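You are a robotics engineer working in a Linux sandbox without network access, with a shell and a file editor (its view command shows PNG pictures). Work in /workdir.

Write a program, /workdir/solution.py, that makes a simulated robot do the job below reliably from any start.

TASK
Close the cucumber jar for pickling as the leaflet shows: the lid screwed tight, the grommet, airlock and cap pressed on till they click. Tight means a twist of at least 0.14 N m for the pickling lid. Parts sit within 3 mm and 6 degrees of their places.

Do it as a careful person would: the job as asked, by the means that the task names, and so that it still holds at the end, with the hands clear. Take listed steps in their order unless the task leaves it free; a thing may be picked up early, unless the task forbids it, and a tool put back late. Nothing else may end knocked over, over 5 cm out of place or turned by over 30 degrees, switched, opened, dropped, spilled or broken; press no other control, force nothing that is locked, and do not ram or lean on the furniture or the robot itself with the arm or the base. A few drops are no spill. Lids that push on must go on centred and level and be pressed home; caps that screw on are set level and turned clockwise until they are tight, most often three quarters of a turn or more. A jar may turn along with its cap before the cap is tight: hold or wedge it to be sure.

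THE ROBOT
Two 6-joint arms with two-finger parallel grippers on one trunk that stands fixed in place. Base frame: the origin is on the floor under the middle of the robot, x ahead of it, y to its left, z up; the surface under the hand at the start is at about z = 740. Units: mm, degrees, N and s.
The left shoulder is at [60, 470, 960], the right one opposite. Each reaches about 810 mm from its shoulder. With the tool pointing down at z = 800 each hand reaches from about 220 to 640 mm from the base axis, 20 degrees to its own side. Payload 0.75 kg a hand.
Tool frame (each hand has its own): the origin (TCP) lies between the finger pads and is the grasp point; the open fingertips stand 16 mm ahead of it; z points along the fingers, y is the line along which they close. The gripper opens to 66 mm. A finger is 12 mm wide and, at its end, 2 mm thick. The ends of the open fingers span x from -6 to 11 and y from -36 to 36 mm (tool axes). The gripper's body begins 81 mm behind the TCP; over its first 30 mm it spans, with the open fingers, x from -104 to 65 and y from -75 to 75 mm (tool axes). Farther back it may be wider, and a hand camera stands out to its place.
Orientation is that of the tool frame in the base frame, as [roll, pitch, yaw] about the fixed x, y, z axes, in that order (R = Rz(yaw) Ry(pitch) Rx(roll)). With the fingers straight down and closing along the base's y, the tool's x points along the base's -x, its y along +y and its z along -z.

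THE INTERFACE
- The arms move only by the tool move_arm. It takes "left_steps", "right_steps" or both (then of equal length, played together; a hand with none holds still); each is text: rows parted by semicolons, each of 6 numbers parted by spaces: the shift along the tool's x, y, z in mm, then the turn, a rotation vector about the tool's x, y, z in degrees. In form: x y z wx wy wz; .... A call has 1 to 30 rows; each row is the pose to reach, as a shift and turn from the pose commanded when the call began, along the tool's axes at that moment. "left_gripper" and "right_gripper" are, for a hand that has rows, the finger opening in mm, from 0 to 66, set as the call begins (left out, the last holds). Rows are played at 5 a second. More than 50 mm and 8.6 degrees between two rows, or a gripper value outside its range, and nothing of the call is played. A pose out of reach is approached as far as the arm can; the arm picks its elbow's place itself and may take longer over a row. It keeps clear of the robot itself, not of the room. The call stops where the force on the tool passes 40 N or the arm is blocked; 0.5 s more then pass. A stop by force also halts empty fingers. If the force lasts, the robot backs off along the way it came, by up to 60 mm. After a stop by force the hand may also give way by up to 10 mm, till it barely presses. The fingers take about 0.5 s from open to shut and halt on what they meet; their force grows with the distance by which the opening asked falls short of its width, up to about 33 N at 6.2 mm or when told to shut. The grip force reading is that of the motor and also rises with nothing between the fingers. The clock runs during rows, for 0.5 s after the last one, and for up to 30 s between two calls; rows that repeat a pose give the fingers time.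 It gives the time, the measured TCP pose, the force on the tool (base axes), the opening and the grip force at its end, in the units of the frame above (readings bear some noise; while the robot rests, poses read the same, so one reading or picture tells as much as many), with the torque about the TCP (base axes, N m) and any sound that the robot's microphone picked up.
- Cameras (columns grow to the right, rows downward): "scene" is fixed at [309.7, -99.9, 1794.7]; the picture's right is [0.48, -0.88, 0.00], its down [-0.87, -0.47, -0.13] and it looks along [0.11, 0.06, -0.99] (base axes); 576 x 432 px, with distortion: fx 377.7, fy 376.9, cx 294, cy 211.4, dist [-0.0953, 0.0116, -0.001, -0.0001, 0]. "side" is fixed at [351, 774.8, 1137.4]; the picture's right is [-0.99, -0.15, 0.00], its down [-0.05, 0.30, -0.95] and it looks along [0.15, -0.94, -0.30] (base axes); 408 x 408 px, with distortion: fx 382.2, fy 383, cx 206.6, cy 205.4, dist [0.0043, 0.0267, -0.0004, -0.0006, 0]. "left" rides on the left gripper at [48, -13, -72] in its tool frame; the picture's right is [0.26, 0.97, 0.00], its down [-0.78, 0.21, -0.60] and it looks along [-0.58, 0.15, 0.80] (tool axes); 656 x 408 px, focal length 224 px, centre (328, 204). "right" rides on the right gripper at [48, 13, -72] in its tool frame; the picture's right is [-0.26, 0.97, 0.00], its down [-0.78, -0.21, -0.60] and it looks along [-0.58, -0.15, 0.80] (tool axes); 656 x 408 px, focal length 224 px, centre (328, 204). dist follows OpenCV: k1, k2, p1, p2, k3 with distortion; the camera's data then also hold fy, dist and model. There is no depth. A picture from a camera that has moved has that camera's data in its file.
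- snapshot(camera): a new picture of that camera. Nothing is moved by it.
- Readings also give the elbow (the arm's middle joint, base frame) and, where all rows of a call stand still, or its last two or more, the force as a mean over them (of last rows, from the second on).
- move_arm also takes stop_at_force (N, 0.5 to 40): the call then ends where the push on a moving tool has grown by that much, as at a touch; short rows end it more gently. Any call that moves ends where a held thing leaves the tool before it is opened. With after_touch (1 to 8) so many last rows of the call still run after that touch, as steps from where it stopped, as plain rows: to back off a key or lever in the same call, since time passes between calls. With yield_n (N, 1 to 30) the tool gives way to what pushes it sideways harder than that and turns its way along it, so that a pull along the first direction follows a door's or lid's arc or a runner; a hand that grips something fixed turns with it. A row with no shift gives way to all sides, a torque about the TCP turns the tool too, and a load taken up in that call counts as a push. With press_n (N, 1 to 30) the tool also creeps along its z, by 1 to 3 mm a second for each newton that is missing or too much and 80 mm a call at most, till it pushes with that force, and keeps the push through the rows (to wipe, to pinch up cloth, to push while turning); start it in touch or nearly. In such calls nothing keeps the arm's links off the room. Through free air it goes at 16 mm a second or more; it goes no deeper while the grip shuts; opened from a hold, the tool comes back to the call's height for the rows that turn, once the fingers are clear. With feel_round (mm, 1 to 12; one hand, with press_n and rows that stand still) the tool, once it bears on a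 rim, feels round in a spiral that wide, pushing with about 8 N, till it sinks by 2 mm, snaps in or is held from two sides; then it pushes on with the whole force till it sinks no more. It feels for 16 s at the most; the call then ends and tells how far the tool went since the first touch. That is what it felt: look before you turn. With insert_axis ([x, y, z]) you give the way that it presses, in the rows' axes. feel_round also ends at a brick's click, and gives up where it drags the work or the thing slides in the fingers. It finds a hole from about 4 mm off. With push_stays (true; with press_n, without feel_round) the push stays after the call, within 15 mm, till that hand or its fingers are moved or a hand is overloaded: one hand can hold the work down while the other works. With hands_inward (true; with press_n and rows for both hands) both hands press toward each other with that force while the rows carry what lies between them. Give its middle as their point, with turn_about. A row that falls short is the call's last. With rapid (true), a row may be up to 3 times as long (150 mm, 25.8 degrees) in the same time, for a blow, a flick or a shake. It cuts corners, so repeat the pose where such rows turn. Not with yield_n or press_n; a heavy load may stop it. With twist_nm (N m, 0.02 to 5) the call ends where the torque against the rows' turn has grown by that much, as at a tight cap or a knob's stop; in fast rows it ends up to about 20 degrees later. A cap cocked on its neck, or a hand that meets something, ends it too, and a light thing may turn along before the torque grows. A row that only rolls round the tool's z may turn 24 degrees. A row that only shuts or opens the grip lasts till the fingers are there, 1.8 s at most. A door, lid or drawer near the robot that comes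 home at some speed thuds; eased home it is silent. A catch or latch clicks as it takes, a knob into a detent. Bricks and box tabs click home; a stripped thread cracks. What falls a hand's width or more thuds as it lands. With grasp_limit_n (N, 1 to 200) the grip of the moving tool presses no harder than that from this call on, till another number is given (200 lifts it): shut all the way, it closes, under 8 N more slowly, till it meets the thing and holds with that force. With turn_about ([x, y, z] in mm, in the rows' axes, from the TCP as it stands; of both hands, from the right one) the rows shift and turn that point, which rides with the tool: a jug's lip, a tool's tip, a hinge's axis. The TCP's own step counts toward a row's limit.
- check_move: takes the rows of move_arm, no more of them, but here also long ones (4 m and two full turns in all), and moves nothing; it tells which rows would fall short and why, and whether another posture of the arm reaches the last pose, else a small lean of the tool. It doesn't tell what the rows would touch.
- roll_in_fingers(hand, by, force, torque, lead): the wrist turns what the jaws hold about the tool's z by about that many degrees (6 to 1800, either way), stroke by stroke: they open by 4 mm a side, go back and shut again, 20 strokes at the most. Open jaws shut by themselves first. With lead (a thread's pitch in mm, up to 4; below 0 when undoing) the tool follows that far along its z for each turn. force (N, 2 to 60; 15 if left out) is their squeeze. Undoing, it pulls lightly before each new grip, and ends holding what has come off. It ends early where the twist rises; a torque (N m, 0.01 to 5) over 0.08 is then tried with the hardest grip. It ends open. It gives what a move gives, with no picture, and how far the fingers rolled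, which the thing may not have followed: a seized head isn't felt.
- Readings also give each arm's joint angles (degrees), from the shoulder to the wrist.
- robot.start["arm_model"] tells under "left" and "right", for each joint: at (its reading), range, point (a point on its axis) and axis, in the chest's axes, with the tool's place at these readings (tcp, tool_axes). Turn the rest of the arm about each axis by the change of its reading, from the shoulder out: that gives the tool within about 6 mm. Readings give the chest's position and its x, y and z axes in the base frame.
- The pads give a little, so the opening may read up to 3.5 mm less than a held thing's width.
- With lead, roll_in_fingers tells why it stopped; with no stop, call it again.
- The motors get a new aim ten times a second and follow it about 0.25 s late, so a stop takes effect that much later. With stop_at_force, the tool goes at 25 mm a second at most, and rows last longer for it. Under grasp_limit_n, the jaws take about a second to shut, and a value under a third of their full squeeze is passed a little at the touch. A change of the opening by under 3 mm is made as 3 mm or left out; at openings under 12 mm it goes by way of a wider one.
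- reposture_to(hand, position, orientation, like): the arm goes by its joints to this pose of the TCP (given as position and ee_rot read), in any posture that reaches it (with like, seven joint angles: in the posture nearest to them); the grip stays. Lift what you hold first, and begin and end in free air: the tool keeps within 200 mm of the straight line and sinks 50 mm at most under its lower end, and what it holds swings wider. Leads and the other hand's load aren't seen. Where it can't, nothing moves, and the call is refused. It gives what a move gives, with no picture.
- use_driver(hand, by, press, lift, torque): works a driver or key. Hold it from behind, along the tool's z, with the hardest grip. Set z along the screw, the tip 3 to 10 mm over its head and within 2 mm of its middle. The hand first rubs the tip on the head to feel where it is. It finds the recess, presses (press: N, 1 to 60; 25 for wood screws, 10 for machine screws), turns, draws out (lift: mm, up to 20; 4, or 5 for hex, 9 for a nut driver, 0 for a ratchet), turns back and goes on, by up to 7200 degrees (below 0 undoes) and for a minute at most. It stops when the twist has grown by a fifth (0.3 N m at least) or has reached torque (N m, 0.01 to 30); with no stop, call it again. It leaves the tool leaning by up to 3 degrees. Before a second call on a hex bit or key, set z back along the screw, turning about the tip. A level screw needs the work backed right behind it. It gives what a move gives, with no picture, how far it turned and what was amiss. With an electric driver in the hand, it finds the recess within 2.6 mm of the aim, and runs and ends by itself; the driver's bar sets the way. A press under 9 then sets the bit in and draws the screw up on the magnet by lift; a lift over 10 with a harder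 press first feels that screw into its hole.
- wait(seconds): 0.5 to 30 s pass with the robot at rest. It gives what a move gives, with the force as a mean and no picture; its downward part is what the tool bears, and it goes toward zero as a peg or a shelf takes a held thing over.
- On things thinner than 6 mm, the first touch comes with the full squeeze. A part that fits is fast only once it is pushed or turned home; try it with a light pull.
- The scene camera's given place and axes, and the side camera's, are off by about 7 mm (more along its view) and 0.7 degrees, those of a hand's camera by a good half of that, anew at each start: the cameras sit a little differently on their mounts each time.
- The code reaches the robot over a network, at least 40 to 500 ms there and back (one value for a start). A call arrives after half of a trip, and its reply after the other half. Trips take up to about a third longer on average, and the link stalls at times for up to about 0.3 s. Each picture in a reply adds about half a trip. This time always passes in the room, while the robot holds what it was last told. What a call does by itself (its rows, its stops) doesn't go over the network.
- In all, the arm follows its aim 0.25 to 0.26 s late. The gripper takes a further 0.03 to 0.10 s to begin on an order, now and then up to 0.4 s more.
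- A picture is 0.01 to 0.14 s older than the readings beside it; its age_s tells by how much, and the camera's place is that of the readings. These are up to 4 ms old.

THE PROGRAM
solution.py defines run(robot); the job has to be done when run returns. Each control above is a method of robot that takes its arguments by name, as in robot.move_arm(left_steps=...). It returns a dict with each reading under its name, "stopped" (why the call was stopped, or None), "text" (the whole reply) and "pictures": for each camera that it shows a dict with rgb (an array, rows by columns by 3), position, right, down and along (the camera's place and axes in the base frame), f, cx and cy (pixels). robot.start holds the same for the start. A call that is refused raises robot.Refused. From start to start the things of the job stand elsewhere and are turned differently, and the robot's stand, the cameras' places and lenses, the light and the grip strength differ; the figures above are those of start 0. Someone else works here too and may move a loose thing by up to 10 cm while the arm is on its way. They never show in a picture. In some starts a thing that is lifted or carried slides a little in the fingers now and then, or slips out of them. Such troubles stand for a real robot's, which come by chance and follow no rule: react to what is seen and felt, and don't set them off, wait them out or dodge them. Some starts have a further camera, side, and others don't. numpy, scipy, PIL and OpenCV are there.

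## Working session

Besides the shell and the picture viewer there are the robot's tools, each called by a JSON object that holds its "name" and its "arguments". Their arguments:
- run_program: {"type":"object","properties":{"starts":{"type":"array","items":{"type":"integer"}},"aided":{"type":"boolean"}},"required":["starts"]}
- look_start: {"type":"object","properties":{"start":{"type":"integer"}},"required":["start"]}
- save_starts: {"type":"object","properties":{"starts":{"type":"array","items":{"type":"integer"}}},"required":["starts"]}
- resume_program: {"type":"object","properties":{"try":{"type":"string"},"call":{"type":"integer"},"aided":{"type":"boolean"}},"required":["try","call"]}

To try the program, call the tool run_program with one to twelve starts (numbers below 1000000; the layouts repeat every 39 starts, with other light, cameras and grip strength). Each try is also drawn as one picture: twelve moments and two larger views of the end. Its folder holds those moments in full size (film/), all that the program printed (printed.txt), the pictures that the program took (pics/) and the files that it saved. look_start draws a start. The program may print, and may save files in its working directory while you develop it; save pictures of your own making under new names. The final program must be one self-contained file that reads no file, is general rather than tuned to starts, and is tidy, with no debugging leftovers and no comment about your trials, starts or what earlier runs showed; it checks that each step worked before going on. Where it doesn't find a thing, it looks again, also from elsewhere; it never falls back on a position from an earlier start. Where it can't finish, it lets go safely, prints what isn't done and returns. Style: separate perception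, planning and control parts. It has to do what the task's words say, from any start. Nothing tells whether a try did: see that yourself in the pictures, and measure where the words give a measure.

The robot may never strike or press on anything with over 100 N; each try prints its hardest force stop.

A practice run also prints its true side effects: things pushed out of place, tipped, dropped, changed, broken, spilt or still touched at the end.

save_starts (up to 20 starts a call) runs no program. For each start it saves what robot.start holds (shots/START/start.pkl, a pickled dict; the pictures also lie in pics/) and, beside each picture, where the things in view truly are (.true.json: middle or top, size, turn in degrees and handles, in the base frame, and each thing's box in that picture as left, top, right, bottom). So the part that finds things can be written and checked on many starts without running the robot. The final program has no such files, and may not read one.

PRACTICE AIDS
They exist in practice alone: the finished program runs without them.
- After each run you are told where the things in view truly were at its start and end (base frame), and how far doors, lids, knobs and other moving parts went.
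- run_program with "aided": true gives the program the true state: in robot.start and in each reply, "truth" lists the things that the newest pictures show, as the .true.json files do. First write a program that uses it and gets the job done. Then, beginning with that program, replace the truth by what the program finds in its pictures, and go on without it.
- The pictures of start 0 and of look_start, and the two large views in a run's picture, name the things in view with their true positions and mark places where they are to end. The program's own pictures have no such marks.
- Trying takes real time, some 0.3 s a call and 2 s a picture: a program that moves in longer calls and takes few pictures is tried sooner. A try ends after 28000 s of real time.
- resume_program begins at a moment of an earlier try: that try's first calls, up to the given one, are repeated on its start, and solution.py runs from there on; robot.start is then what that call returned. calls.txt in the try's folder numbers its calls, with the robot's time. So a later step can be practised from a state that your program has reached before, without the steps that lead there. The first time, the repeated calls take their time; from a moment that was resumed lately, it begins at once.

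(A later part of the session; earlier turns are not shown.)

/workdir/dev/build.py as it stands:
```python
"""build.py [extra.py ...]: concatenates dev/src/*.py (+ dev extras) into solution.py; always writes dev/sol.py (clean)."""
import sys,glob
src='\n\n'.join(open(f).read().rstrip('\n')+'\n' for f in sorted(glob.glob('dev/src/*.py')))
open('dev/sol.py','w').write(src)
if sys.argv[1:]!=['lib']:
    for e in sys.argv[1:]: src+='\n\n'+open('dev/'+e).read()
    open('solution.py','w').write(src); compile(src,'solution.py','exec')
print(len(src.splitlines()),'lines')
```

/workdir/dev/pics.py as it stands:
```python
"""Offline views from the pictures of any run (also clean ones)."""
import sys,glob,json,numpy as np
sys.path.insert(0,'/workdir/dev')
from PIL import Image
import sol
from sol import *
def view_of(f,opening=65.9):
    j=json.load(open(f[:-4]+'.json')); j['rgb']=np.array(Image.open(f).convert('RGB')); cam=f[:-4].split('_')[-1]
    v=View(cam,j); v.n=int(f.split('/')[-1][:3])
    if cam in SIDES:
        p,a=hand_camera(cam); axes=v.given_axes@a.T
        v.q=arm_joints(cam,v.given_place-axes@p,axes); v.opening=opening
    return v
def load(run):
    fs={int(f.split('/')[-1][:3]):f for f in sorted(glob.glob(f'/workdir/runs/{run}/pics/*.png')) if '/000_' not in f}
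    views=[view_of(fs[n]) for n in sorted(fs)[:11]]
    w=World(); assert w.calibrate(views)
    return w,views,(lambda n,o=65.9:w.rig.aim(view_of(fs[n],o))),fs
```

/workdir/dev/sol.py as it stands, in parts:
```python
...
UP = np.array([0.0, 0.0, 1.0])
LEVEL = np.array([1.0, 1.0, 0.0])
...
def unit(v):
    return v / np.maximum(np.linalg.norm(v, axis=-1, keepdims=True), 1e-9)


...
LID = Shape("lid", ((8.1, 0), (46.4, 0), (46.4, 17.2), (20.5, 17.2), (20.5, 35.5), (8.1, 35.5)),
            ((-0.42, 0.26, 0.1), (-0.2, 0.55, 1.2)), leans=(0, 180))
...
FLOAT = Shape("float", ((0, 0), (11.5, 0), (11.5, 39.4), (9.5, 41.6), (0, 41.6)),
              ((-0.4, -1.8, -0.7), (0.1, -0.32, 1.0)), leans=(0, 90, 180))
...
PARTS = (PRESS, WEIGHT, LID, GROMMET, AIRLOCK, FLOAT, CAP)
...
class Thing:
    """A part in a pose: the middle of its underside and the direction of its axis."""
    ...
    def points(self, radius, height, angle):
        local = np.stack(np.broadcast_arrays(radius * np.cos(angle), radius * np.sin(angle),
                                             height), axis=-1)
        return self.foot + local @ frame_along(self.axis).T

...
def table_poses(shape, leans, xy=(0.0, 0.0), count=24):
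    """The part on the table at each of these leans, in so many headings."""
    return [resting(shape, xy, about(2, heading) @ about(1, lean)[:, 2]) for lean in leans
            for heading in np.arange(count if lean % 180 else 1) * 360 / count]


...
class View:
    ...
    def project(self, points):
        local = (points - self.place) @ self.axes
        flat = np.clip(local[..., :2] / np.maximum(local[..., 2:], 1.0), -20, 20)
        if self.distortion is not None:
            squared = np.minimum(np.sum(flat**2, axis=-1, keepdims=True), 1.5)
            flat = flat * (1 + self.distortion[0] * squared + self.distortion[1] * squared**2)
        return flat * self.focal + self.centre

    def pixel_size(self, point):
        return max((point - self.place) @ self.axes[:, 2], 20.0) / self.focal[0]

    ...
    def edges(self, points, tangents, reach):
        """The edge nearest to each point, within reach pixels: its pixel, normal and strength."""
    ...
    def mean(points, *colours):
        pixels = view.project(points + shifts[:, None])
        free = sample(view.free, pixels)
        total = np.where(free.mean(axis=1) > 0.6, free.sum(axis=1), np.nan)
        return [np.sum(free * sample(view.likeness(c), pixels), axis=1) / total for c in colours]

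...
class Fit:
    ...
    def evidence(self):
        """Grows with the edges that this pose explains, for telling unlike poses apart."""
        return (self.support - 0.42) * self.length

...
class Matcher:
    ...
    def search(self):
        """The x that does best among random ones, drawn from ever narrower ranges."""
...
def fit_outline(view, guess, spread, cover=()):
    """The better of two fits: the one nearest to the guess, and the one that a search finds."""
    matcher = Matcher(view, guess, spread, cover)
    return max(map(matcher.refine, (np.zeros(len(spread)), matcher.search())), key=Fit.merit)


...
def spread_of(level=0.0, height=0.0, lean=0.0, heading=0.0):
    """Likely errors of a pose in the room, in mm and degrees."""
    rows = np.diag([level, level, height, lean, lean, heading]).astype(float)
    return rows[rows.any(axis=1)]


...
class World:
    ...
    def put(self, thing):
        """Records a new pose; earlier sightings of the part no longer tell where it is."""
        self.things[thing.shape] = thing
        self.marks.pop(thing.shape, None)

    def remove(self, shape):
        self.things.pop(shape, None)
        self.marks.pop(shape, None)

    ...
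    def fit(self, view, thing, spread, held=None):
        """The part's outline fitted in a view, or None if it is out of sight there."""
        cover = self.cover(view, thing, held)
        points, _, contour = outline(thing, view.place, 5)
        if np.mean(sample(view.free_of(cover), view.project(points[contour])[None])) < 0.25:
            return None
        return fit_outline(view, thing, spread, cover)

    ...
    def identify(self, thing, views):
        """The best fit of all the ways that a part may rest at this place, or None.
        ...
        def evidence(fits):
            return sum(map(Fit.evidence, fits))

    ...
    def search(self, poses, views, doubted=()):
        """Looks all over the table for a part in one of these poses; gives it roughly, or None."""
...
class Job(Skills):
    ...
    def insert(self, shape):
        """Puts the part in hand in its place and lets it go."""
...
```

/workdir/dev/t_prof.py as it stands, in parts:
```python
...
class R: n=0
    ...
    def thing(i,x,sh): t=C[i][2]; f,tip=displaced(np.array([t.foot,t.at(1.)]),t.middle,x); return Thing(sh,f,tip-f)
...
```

```bash
cd /workdir && cat dev/src/30_planning.py; sed -n 283,300p dev/src/20_perception.py
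```

```text
# =============================================================================================
# Planning: grasps, clearances and routes
# =============================================================================================

@dataclass(frozen=True)
class Grip:
    """Where a part is taken: the radius and middle height of that zone, and how hard."""
    radius: float
    height: float
    floor: float = 0.0         # the fingertips stay above this height of the part
    force: float = 0.0
    margin: float = 0.0        # gap between each open finger and the part

    @property
    def opening(self):
        return 2 * (self.radius + self.margin)


# The usual grip of each part comes first; further ones are for tight places.
GRIPS = {PRESS: [Grip(6.7, 28, 17, 25, 6)],
         WEIGHT: [Grip(14.7, 26, 16, 30, 4)],
         LID: [Grip(20.5, 28, 20, 60, 7)],
         GROMMET: [Grip(12.9, 12.5, 6, 3, 6)],
         AIRLOCK: [Grip(16.5, 70, 50, 30, 8), Grip(16.5, 70, 50, 30, 3.5),
                   Grip(16.5, 82, 62, 30, 3.5), Grip(16.5, 52, 36, 30, 3.5)],
         FLOAT: [Grip(11.5, 35, 30, 10, 4)],
         CAP: [Grip(20.0, 8, 3, 10, 6)]}
# Where the fingertips bear on the parts that are pressed home.
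TOUCHES = {GROMMET: Grip(7.5, GROMMET.height), AIRLOCK: Grip(14.5, AIRLOCK.height),
           CAP: Grip(3.0, CAP.height)}
FINGERTIP_X, FINGERTIP_Z = 2.5, 18.0
WIDE_OPEN, SHUT = 66.0, 3.0
HOVER = 55.0
CLEARANCE = 6.0
RELAY_COST = 4.0
TILTS = np.r_[np.arange(0.0, 49, 6), np.arange(54.0, 127, 9), np.arange(132.0, 181, 6)]
TILTS = np.r_[-TILTS[-2:0:-1], TILTS]
DOWNWARD_TILTS = TILTS[np.abs(TILTS) < 50]
# Looks, by their angle from the vertical.
STEEP, HIGH, ASLANT, OBLIQUE = (0, 3), (0, 35), (25, 35), (40, 55)
HEADING_STEP = 5.0
HEADINGS = np.arange(0.0, 360, HEADING_STEP)

# Balls (x, y, z, radius) that cover a finger, y outward from its pad, and the rest of the hand.
FINGER_BALLS = np.array([[0, 1.5, 16, 2], [6, 1.5, 16, 2], [-3, 3.5, 4, 4], [8, 3.5, 4, 4],
                         [-6, 6.5, -9, 6.5], [8, 6.5, -9, 6.5], [-8, 12, -25, 11],
                         [10, 12, -25, 11], [0, 18, -45, 22], [0, 22, -68, 24]])
HAND_BALLS = np.array([[0, -53, -99, 29], [0, -18, -100, 27], [0, 18, -100, 27],
                       [0, 53, -99, 29], [0, 0, -130, 36], [0, 0, -158, 46], [0, 0, -197, 38],
                       [54, 0, -82, 28], [40, 0, -115, 25], [-48, 0, -128, 30],
                       [-76, 0, -130, 34], [-88, -12, -121, 25], [-88, 12, -121, 25]])
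# Balls round the forearm's two links: how far behind the wrist, how far to the side, radius.
FORELINK_BALLS = np.array([[25, 0, 33], [52, 0, 32], [85, 0, 32], [60, 20, 29], [80, 20, 29],
                           [98, 20, 29]])
HINDLINK_BALLS = np.array([[120, 0, 33], [150, -12, 29], [150, 12, 29], [180, -18, 29],
                           [180, 18, 29], [215, -26, 29], [215, 26, 29]])
STAND_FRONT, STAND_TOP, ARM_BASE_RADIUS, ARM_BASE_TOP = 178.0, 838.0, 75.0, 1010.0
FIELD_MARGIN = 80


@cache
def nearness_field(shape):
    """FIELD_MARGIN less the distance from the part, over radius and height in half mm."""
    size = 2 * int(shape.height + 2 * FIELD_MARGIN), 2 * int(shape.radius + FIELD_MARGIN)
    outside = np.ones(size, np.uint8)
    corners = 2 * (np.array(shape.profile) + [0, FIELD_MARGIN])
    cv2.fillPoly(outside, [np.round(corners).astype(np.int32)], 0)
    return np.maximum(FIELD_MARGIN - cv2.distanceTransform(outside, cv2.DIST_L2, 5) / 2, 0)


def distance_to(thing, points):
    offset = points - thing.foot
    height = offset @ thing.axis
    radius = np.sqrt(np.maximum(np.sum(offset**2, axis=-1) - height**2, 0))
    cells = 2 * np.stack([radius, height + FIELD_MARGIN], axis=-1)
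    return FIELD_MARGIN - sample(nearness_field(thing.shape), cells)


def distance_to_fixtures(points):
    """The distance from the robot's own stand, from the table's far corners and from its back."""
    x, y, z = np.moveaxis(points, -1, 0)
    return np.minimum.reduce([
        np.hypot(np.maximum(x - STAND_FRONT, 0), np.maximum(z - STAND_TOP, 0)),
        np.maximum(np.hypot(x - 60, np.abs(y) - 470) - ARM_BASE_RADIUS, z - ARM_BASE_TOP),
        np.maximum.reduce([740 - x, 380 - np.abs(y), z - 960]), 860 - x])


def tilted_axis(tilt):
    """A part's axis in the tool frame when the fingers lean by tilt against it."""
    return -about(1, tilt)[:, 2]


def held_pose(shape, grip, tilt):
    """The part in the tool frame when it is gripped with this tilt."""
    axis = tilted_axis(tilt)
    room = grip.height - grip.floor - 5 * abs(axis[0])
    depth = np.clip(room / -axis[2], 2.5, 10) if abs(tilt) < 50 else min(grip.radius, 9)
    height = grip.height
    if abs(tilt) > 130:
        depth, height = 4.0, min(height, shape.height - 7.5)
    return Thing(shape, np.array([FINGERTIP_X, 0, FINGERTIP_Z - depth]) - height * axis, axis)


def pressed_pose(shape, tilt):
    """The part in the tool frame when the fingertips touch its top with this tilt."""
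    axis = tilted_axis(tilt)
    tips = FINGER_EDGES[1:3] * [1, 0, 1]
    shares = np.exp(-tips @ axis)
    return Thing(shape, shares @ tips / shares.sum() - shape.height * axis, axis)


@dataclass(frozen=True)
class Stance:
    """A way to have a part at the fingers: arm, grip, the part in the tool frame, heading."""
    side: str
    grip: Grip
    held: Thing
    heading: float = 0.0
    cost: float = np.inf

    @property
    def pinch(self):
        """The point of the tool that lies on the part's axis, between the fingers."""
        return self.held.at(self.grip.height)

    def tool(self, thing):
        axes = thing.frame @ about(2, self.heading) @ frame_along(self.held.axis).T
        return thing.foot - axes @ self.held.foot, axes

    def charged(self, cost):
        return replace(self, cost=self.cost + cost)


def costs_of(stances):
    return np.array([stance.cost for stance in stances])


def awkwardness(q):
    """A cost of postures that grows near the limits, the stretched arm and the straight wrist."""
    spare = np.minimum.reduce([np.min(q - JOINT_MIN, axis=-1), np.min(JOINT_MAX - q, axis=-1),
                               q[..., 2] - 17, q[..., 4] - 7])
    cost = ((q[..., 3] / 70)**2 + (q[..., 5] / 110)**2 + (np.maximum(50 - q[..., 2], 0) / 20)**2
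            + (np.maximum(35 - q[..., 4], 0) / 18)**2 + 3 * np.maximum(7 - spare, 0))
    return np.where(spare > 0.5, cost, np.inf)


def tightness(gap):
    """A cost of narrow gaps; the balls that stand for the arm are a little larger than it."""
    cost = 4 / np.maximum(gap - 4, 1) + 5 * np.maximum(CLEARANCE - gap, 0)
    return np.where(gap > -2, cost, np.inf)


class Planner:
    """Finds stances, ways to bring a part to the jar, routes and places to look from."""

    def __init__(self, world):
        self.world, self.rig = world, world.rig
        self.shunned = []          # arms and their joint angles at which a step has failed

    def clearance(self, side, q, opening, load=None, close=(), things=None):
        """The least gap between arm, hand or load and the room at each set of joint angles.

        The fingers may come nearer to the table and to the shapes in close than to the rest.
        """
        elbow, wrist, tcp, axes = self.rig.chain(side, q)
        fingers = both_fingers(FINGER_BALLS[:, :3], opening).reshape(-1, 3)
        carried = load.hull(10).reshape(-1, 3) if load else np.zeros((0, 3))
        local = np.vstack([fingers, HAND_BALLS[:, :3], carried])
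        back = unit(elbow - wrist)
        points = [tcp[:, None] + local @ np.swapaxes(axes, 1, 2)]
        for balls, pointer in ((FORELINK_BALLS, SIDES[side] * axes[..., 2]), (HINDLINK_BALLS, UP)):
            ways = np.stack([back, unit(np.cross(pointer, back))], axis=1)
            points.append(wrist[:, None] + balls[:, :2] @ ways)
        points = np.concatenate(points, axis=1)
        radii = np.r_[FINGER_BALLS[:, 3], FINGER_BALLS[:, 3], HAND_BALLS[:, 3],
                      np.zeros(len(carried)), FORELINK_BALLS[:, 2], HINDLINK_BALLS[:, 2]]
        grace = 5.5 * (np.arange(len(radii)) < len(fingers))
        gaps = [points[..., 2] - TABLE_Z + grace, distance_to_fixtures(points)]
        gaps += [obstacle.distance(points) for obstacle in self.world.obstacles]
        for thing in self.world.others() if things is None else things:
            gaps.append(distance_to(thing, points) + grace * (thing.shape in close))
        return np.min(np.minimum.reduce(gaps) - radii, axis=1)

    def joints(self, stance, thing, rise=0.0):
        tcp, axes = stance.tool(thing)
        return self.rig.joints(stance.side, tcp + np.multiply.outer(rise, UP), axes)

    def heading_costs(self, stance, thing, rise):
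        """For each heading, the cost of coming straight down on the thing from rise above it."""
        stance = replace(stance, heading=HEADINGS)
        levels = [self.joints(stance, thing, share * rise) for share in (0, 0.25, 0.6, 1)]
        costs = np.max([awkwardness(q) for q in levels], axis=0)
        costs[np.any(np.abs(levels[0] - levels[-1]) > 40, axis=1)] = np.inf
        usable = np.isfinite(costs)
        if usable.any():
            things = self.world.others(thing.shape) + [thing]
            close = [thing.shape] + (self.world.stack if thing.foot[2] > TABLE_Z + 100 else [])
            gaps = self.clearance(stance.side, np.vstack([q[usable] for q in levels]),
                                  stance.grip.opening, None, close, things)
            costs[usable] += tightness(gaps.reshape(len(levels), -1).min(axis=0))
            for side, q in self.shunned:
                apart = np.abs(levels[0][usable] - q).max(axis=1)
                costs[usable] += 2.5 * (side == stance.side) * np.exp(-(apart / 20)**2)
        return costs

    def headed(self, stance, thing, rise=HOVER):
        """The stance with its best heading on the thing; its cost is infinite if it has none."""
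        costs = self.heading_costs(stance, thing, rise)
        return replace(stance, heading=HEADINGS[np.argmin(costs)], cost=costs.min())

    def stances(self, thing, rise=HOVER, unusual=False):
        """The best stance on the thing for each arm, tilt and grip; unusual ones if asked."""
        lean, grips = angle_between(thing.axis, UP), GRIPS[thing.shape]
        stances = []
        for side, grip, tilt in product(self.world.hands, grips if unusual else grips[:1], TILTS):
            stance = Stance(side, grip, held_pose(thing.shape, grip, tilt))
            slant = abs(abs(tilt) - lean)
            if slant <= (95 if unusual or thing.shape is AIRLOCK else 50):
                stance = self.headed(stance, thing, rise)
            stances.append(stance.charged((slant / 30)**2 + (grip is not grips[0])))
        return stances

    def pressing(self, thing, side):
        """The stance to press on a part's top with the fingertips, of this arm if it suits."""
        stances = [self.headed(Stance(arm, TOUCHES[thing.shape], pressed_pose(thing.shape, tilt)),
                               thing, 40).charged((tilt / 12)**2 + 3 * (arm != side))
                   for arm, tilt in product(self.world.hands, DOWNWARD_TILTS)]
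        if not np.isfinite(costs_of(stances).min()):
            raise Trouble(f"neither arm can press on the {thing.shape.name}")
        return stances[np.argmin(costs_of(stances))]

    def stroke(self, lid, side):
        """The stance to begin a clockwise stroke on the lid with, and the angle that it allows.

        A stretched arm sags and drags the jar, so the elbow stays well bent if that can be done.
        """
        options = self.strokes(lid, side, 44) or self.strokes(lid, side, 0)
        if not options:
            raise Trouble("neither arm can turn the lid")
        return min(options, key=lambda option: option[0].cost)

    def strokes(self, lid, side, least_bend):
        """All stances and angles of strokes during which the elbow keeps this bend."""
        grip, options = GRIPS[LID][0], []
        for arm, tilt in product(self.world.hands, DOWNWARD_TILTS):
            stance = Stance(arm, grip, held_pose(LID, grip, tilt), HEADINGS)
            costs, q = self.heading_costs(stance, lid, 25), self.joints(stance, lid)
            usable = (costs < 9) & (q[:, 2] > least_bend)
            smooth = np.abs(q - np.roll(q, 1, axis=0)).max(axis=1) < 2.5 * HEADING_STEP
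            smooth &= np.roll(usable, 1)
            for start in np.flatnonzero(usable):
                steps = np.argmin(np.r_[smooth[start - np.arange(int(160 / HEADING_STEP))], False])
                span = steps * HEADING_STEP
                if span >= 30:
                    mean = costs[start - np.arange(steps + 1)].mean()
                    cost = 300 / span + (tilt / 20)**2 + 0.5 * mean + (arm != side)
                    options.append((replace(stance, heading=HEADINGS[start], cost=cost), span))
        return options

    def free_spots(self, shape, count):
        """Places on the table, spread out and clear of everything, to set a part down at."""
        grid = level_grid(np.arange(330.0, 580, 20), np.arange(-300.0, 301, 20), TABLE_Z)
        grid = grid.reshape(-1, 3)
        gaps = [obstacle.distance(grid) - 10 for obstacle in self.world.obstacles]
        gaps += [level_length(grid - thing.middle)
                 - (70 if thing.shape in (JAR, AIRLOCK) else thing.shape.radius + 10)
                 for thing in self.world.others(shape)]
        room = np.min(gaps, axis=0) - max(shape.radius, shape.height / 2)
        merit = np.minimum(room, 40) - 0.15 * level_length(grid - [330, 0, 0])
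        merit[room < 8] = -np.inf
        spots = []
        while len(spots) < count and np.isfinite(merit.max()):
            spots.append(grid[np.argmax(merit)])
            merit[level_length(grid - spots[-1]) < 55] = -np.inf
        return spots

    def rests(self, shape, lying=False):
        """Poses in which a part can be left on the table to be taken again in another way."""
        leans = {shape.leans[0]} | {90} & set(shape.leans if lying else ())
        spots = self.free_spots(shape, 4 if 90 in leans else 8)
        return [rest for spot in spots for rest in table_poses(shape, sorted(leans), spot, 6)]

    def cheapest_way(self, thing, goal, rise, unusual):
        """The cost of bringing a part to its goal, the first stance, and where that leg ends."""
        picks = self.stances(thing, HOVER, unusual)
        finish = costs_of(self.stances(goal, rise, unusual))
        direct = costs_of(picks) + finish
        if direct.min() < RELAY_COST + 2 * finish.min():
            return direct.min(), picks[np.argmin(direct)], goal
        rests = self.rests(thing.shape, lying=thing.axis[2] < 0.5)
        table = np.array([finish] + [costs_of(self.stances(at, HOVER, unusual)) for at in rests])
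        onward = np.r_[0.0, np.full(len(rests), np.inf)]
        for _ in range(2):
            best = np.min(table + onward[:, None], axis=0)
            onward[1:] = RELAY_COST + np.min(table[1:] + best, axis=1)
        total = costs_of(picks) + table + onward[:, None]
        rest, pick = np.unravel_index(np.argmin(total), total.shape)
        return total.min(), picks[pick], ([goal] + rests)[rest]

    def first_leg(self, thing, goal, rise):
        """The stance to take a part with and where to bring it: the goal, or a rest on the way."""
        cost, stance, end = self.cheapest_way(thing, goal, rise, unusual=False)
        if cost > 25:
            cost, stance, end = self.cheapest_way(thing, goal, rise, unusual=True)
        if not np.isfinite(cost):
            raise Trouble(f"no grasp brings the {thing.shape.name} to the jar")
        return stance, end

    def route(self, side, start, end, opening, load=None):
        """Joint angles to pass through on a clear way from start to end, or None."""
        def raised(q):
            vias = [q + [0, -lift, fold, 0, (lift - fold) * np.cos(np.radians(q[3])), 0]
                    for lift in (9, 20, 34) for fold in (0, lift, 2 * lift)]
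            for via in vias:
                via[4] = np.clip(via[4], 15, 118)
            return [q] + [via for via in vias if np.isfinite(awkwardness(via))]

        if not np.isfinite(end).all():
            raise Trouble("a pose is out of reach")
        ends = self.clearance(side, np.array([start, end]), opening, load)
        paths = [np.array([start, a, b, end]) for a, b in product(raised(start), raised(end))]
        paths.sort(key=lambda path: np.abs(np.diff(path, axis=0)).max(axis=1).sum())
        best, best_spare = None, -12.0
        for path in paths:
            q = np.vstack([np.linspace(a, b, int(np.abs(b - a).max() / 2) + 2)
                           for a, b in zip(path, path[1:])])
            tcp = self.rig.tool(side, q)[0]
            wanted = [gap - 2 + 0.15 * np.linalg.norm(tcp - tcp[i], axis=1)
                      for gap, i in zip(ends, (0, -1))]
            gaps = self.clearance(side, q, opening, load)
            spare = np.min(gaps - np.minimum(np.minimum(*wanted), 24))
            if spare >= 0:
                return list(path[1:])
            if spare > best_spare and gaps.min() > min(ends.min() - 1, 3):
                best, best_spare = list(path[1:]), spare
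        return best

    def over(self, side, point, load):
        """The cost and the joint angles of having a hand at a point in free air, looking down."""
        heading, tilt = np.array(list(product(HEADINGS, np.arange(-12.0, 61, 12)))).T
        q = self.rig.joints(side, point, hand_axes(heading, tilt))
        costs = awkwardness(q) + (tilt / 30)**2
        usable = np.isfinite(costs)
        if usable.any():
            costs[usable] += tightness(self.clearance(side, q[usable], WIDE_OPEN, load) - 8)
        return costs.min(), q[np.argmin(costs)]

    def outlook(self, view, q, target, opening, load=None, slants=HIGH):
        """Joint angles near q from which a hand's camera sees the target within these slants.

        The view is any of that camera; it tells the lens and what the fingers and load hide.
        """
        side, view = view.camera, copy(view)
        view.q, view.opening = q, opening
        tcp, axes = self.rig.tool(side, q)
        free = self.rig.aim(view).free_of([load.carried(tcp, axes)] if load else [])
        free = cv2.erode(free, np.ones((9, 9)), borderValue=0)
        shape = target.shape
        marks = target.points(shape.radius, shape.height * np.array([[0.75], [1]]),
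                              np.arange(0, 6.2, 0.4)).reshape(-1, 3)
        across = np.arange(-150.0, 151, 20 if slants == STEEP else 25)
        places = tcp + np.array(list(product(across, across, (0.0, 30.0, 70.0))))
        options, costs = [], []
        for swing, nod in product((0, -25, 25), (0, 13, 26, -13)):
            turned = about(2, swing) @ axes @ about(1, nod)
            seen = sample(free, view.project(tcp + (marks - places[:, None]) @ turned @ axes.T))
            rays = places + turned @ self.rig.mount(side)[0] - target.at(shape.height)
            slant = angle_between(rays, UP)
            options.append(self.rig.joints(side, places, turned))
            costs.append(np.linalg.norm(places - tcp, axis=1) / 250 + abs(swing) / 120
                         + abs(nod) / 80 + 3 * np.maximum(0.85 - seen.mean(axis=1), 0)
                         + np.abs(slant - np.clip(slant, *slants)) / 30)
        options, costs = np.vstack(options), np.concatenate(costs)
        costs += 0.05 * awkwardness(options) + (np.abs(options - q).max(axis=1) > 50)
        best = [i for i in np.argsort(costs)[:600] if np.isfinite(costs[i])]
        gaps = self.clearance(side, np.vstack([q, options[best]]), opening, load)
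        clear = options[best][gaps[1:] > min(gaps[0] - 1, 18)]
        return clear[0] if len(clear) else q
        return (self.support - 0.42) * self.length

    def merit(self):
        return self.good + self.support + 0.3 * self.colour - 0.005 * self.surprise


def displaced(points, middle, moves):
    """Points shifted and turned about a middle, by one move (mm, degrees) or each of many."""
    turns = np.swapaxes(turn(moves[..., 3:]), -1, -2)
    return middle + moves[..., None, :3] + (points - middle) @ turns


class Matcher:
    """Matches a part's outline to a view.

    Each row of spread is one likely error of the guess; x tells how much there is of each.
    """
```

```bash
cd /workdir && python3 dev/build.py lib && cat > /tmp/a259.py <<'E'
import sys; sys.path.insert(0,'/workdir/dev')
from pics import *
np.set_printoptions(precision=2,suppress=True)
w,views,V,fs=load('057_start259')
for s in PARTS: w.remove(s)
v=[V(392),V(394),V(396)]
th=w.search(table_poses(FLOAT,FLOAT.leans),v[:1]); print('search',th.foot,th.axis)
w.put(th)
for lean in (0,180):
    p=table_poses(FLOAT,[lean],th.middle)[0]
    for x in v:
        f=w.fit(x,p,spread_of(4,1.2)); print(lean,x.n,round(f.support,2),f.length,round(f.evidence(),1),f.thing.middle)
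f=w.identify(th,v[1:]); print(f.thing.axis,f.support)
E
python3 /tmp/a259.py
```

```text
2411 lines
search [ 576.74 -143.3   740.  ] [0. 0. 1.]
0 392 1.0 73 42.3 [ 576.74 -143.3   760.81]
0 394 1.0 101 58.6 [ 577.18 -143.3   760.66]
0 396 1.0 66 38.3 [ 576.58 -143.14  760.56]
180 392 1.0 73 42.3 [ 576.38 -143.33  759.14]
180 394 1.0 101 58.6 [ 577.11 -143.36  758.84]
180 396 1.0 65 37.7 [ 576.03 -143.37  759.06]
[0. 0. 1.] 0.9997560104521195
```

```bash
cd /workdir && cat > /tmp/b259.py <<'E'
import sys; sys.path.insert(0,'/workdir/dev')
from pics import *
from PIL import ImageDraw
np.set_printoptions(precision=2,suppress=True)
w,views,V,fs=load('057_start259')
for s in PARTS: w.remove(s)
tiles=[]
for n,o in ((452,50),(458,65.9),(456,65.9)):
    v=V(n,o)
    lid=w.fit(V(456),Thing(LID,np.array([519.,48,891.5])),spread_of(6,1))
    g=Thing(FLOAT,lid.thing.foot*LEVEL+(985+41.6)*UP,-UP)
    f=fit_outline(v,g,spread_of(3,2,2)); print(n,lid.thing.foot,f.support,f.thing.foot,f.thing.axis)
    c=v.project(f.thing.foot); x0,y0=int(c[0])-50,max(int(c[1])-70,0)
    im=Image.open(fs[n]).convert('RGB').crop((x0,y0,x0+100,y0+100)).resize((600,600),Image.BICUBIC); d=ImageDraw.Draw(im)
    for r,col in ((11.5,'red'),(8.5,'cyan')):
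        for p in v.project(f.thing.points(r,0,np.linspace(0,6.28,40))):
            x,y=(p+0.5-[x0,y0])*6; d.ellipse((x-1.5,y-1.5,x+1.5,y+1.5),fill=col)
    tiles.append(im)
    for r in (7.5,8,8.5,9,9.5):
        a=np.linspace(0,6.28,40); p=f.thing.points(r,0,a); t=unit(f.thing.points(r,0,a+1e-3)-p)
        found,nrm,s=v.edges(p,t,2.0); print('  r',r,round(float(np.median(np.sum((found-v.project(p))*nrm,1))*v.pixel_size(p[0])),2),s.mean().round(2))
im=Image.new('RGB',(1800,600))
for i,t in enumerate(tiles): im.paste(t,(600*i,0))
im.save('v/259_c.png')
E
python3 /tmp/b259.py
```

```text
452 [527.22  49.84 892.3 ] 0.9122807017543859 [ 528.07   48.22 1026.66] [ 0. -0. -1.]
  r 7.5 0.38 0.8
  r 8 0.27 1.0
  r 8.5 -0.07 1.0
  r 9 -0.43 1.0
  r 9.5 -0.65 1.0
458 [527.22  49.84 892.3 ] 0.9540229885057471 [ 530.82   50.3  1025.04] [-0.02 -0.   -1.  ]
  r 7.5 -0.2 0.59
  r 8 -0.18 0.8
  r 8.5 0.22 1.0
  r 9 -0.22 1.0
  r 9.5 0.15 1.0
456 [527.22  49.84 892.3 ] 0.8933333333333333 [ 529.53   49.78 1026.58] [-0.04 -0.02 -1.  ]
  r 7.5 -0.59 0.68
  r 8 0.27 1.0
  r 8.5 0.03 1.0
  r 9 0.69 1.0
  r 9.5 0.58 1.0
```

View /workdir/v/259_c.png

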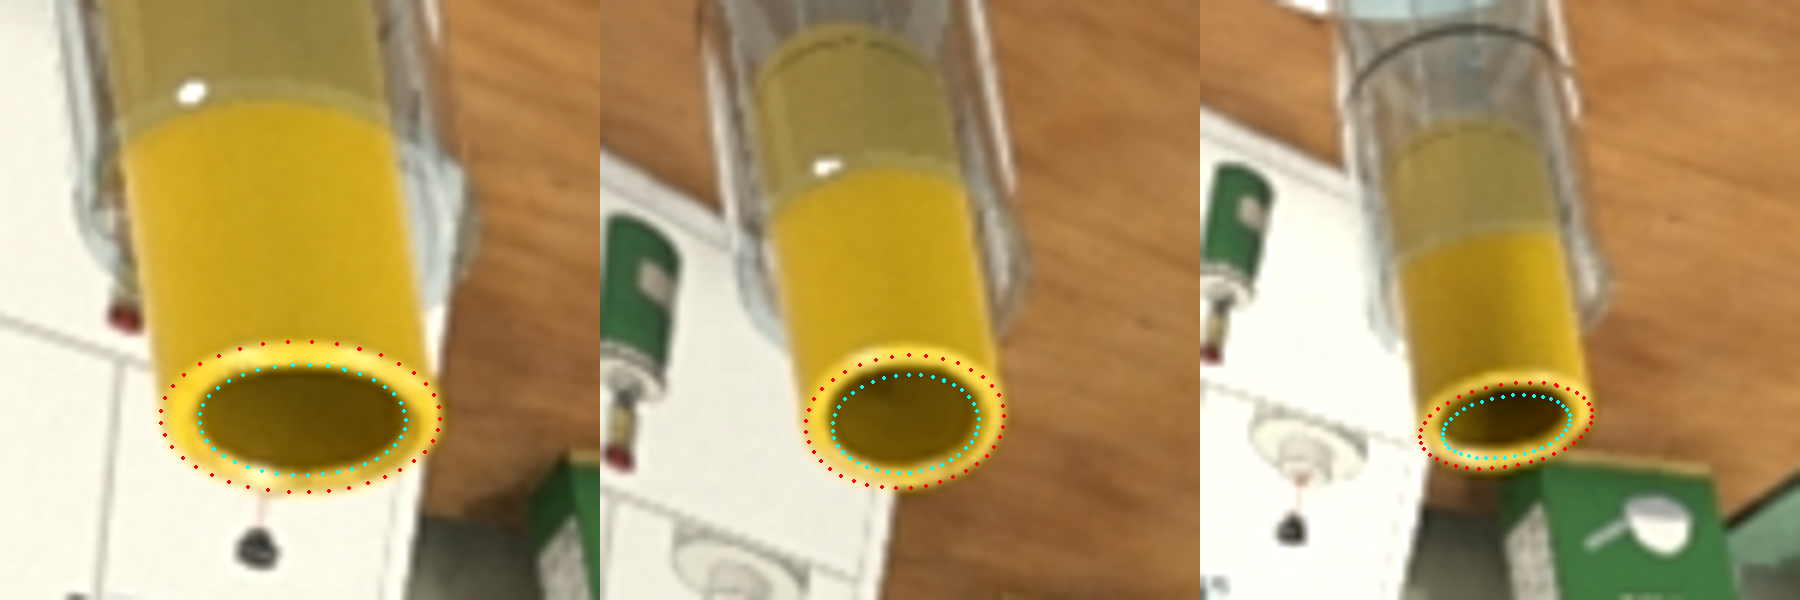

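```bash
cd /workdir; ls runs | grep -E '^02[58]' | tr '\n' ' '; ls runs/025_start16 runs/028_start24 | head -40; cat dev/ck.py | head -60; cat dev/drop.py 2>/dev/null | head -50; grep -il float runs/028_*/printed.txt runs/025_*/printed.txt
```

```text
025_start16 025_start17 025_start18 025_start19 025_start20 025_start21 025_start24 025_start26 028_start23 028_start24 028_start26 028_start27 028_start28 028_start29 028_start30 028_start31 runs/025_start16:
calls.txt
ck_end.pkl
ck_survey.pkl
film.png
log.txt
p019.png
p021.png
p026.png
p033.png
p035.png
p037.png
p039.png
p043.png
p050.png
p052.png
p054.png
p056.png
p064.png
p072.png
p074.png
p077.png
p080.png
p088.png
p095.png
p098.png
p100.png
p103.png
p107.png
p112.png
p114.png
p116.png
p118.png
p120.png
p123.png
p125.png
p127.png
p129.png
p131.png
p133.png
"""Offline: load a checkpoint of a run and its recording."""
import sys,os,pickle,numpy as np
sys.path.insert(0,'/workdir/dev')
from load import *
import builtins
G={'__name__':'solx'}
import types
mod=types.ModuleType('solx'); sys.modules['solx']=mod
exec(compile(open('/workdir/dev/sol.py').read(),'sol.py','exec'),mod.__dict__)
globals().update({k:v for k,v in mod.__dict__.items() if not k.startswith('__')})
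builtins._G=mod.__dict__
np.set_printoptions(precision=2,suppress=True,linewidth=170)
class U(pickle.Unpickler):
    def persistent_load(s,n): return None if n=='ROBOT' else mod.__dict__[n.upper()]
def ck(run,tag): return U(open(f'/workdir/runs/{run}/ck_{tag}.pkl','rb')).load()[0]
def rec(run): return load('/workdir/runs/'+run)
def qof(r,side):
    return arm_joints(side,np.array(r[side+'_position'],float),Rotation.from_euler('xyz',r[side+'_ee_rot'],degrees=True).as_matrix())
def viewof(job,L,n):
    name,kw,r=L[n]; cam=kw['camera']
    op=next(x[2][cam+'_grip_width'] for x in L[n::-1] if cam+'_grip_width' in x[2]) if cam in SIDES else None
    v=View(cam,r['pictures'][cam])
    if cam in SIDES: a=Arm(cam,next(x[2] for x in L[n::-1] if cam+'_grip_width' in x[2])); a.read_view(v)
    return job.rig.aim(v)
def short(run,n):
    L=[]; f=open(f'/workdir/runs/{run}/rec.pkl','rb')
    for i in range(n):
        nm,kw,r=pickle.load(f)
        for p in r['pictures'].values(): p['rgb']=cv2.imdecode(p['rgb'],1)
        L.append((nm,kw,r))
    return L
class Leaflet: pass
mod.Leaflet=Leaflet
def upgrade(job,run):
    """Old checkpoints: obstacles from the survey."""
    w=job.world
    if not hasattr(w,'obstacles'):
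        j0=ck(run,'press'); L=short(run,18); V=[viewof(j0,L,i) for i in range(1,18) if L[i][0]=='snapshot']; th=j0.world.others(BLOCK)
        w.obstacles=list(filter(None,(find_leaflet([v for v in V if v.camera=='scene'][-1],th),find_block(V,th)))); w.remove(BLOCK)
    return job
# practice only: lets each part fall once on its way, as a slip would
DROP=dict(done=set(),job=None,rnd=np.random.default_rng(),at={})
_wrap(Job,'place',None,lambda j,s:DROP.update(job=j))
_send=Body.send
def _dsend(b,commands,opening=None,**k):
    j=DROP['job']
    if j and j.hold and j.hold.side in commands and j.load.shape not in DROP['done'] and _sys._getframe(1).f_code.co_name=='travel':
        side,shape=j.hold.side,j.load.shape; rows=commands[side]; a=b.arms[side]
        left=DROP['at'].setdefault(shape,DROP['rnd'].uniform(30,330))
        P=arm_chain(side,np.vstack([a.command,rows]))[2]; s=np.cumsum(np.linalg.norm(np.diff(P,axis=0),axis=1))
        near=level_length(P[1:]-j.world.things[JAR].foot)<60
        hit=np.flatnonzero((s>left)|near)
        if len(hit):
            i=max(hit[0],1); DROP['done'].add(shape); log('DROP',shape.name,P[i].round())
            _send(b,{side:rows[:i]}); _send(b,{side:[rows[min(i,len(rows)-1)]]*2},min(a.opening+10,66)); _send(b,{side:[a.command]*4},0,grasp_limit_n=30)
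            return 'the held thing left the tool (practice)'
        DROP['at'][shape]=left-s[-1]
    return _send(b,commands,opening,**k)
Body.send=_dsend
runs/028_start23/printed.txt
runs/028_start24/printed.txt
runs/028_start26/printed.txt
runs/028_start27/printed.txt
runs/028_start28/printed.txt
runs/028_start29/printed.txt
runs/028_start30/printed.txt
runs/028_start31/printed.txt
```

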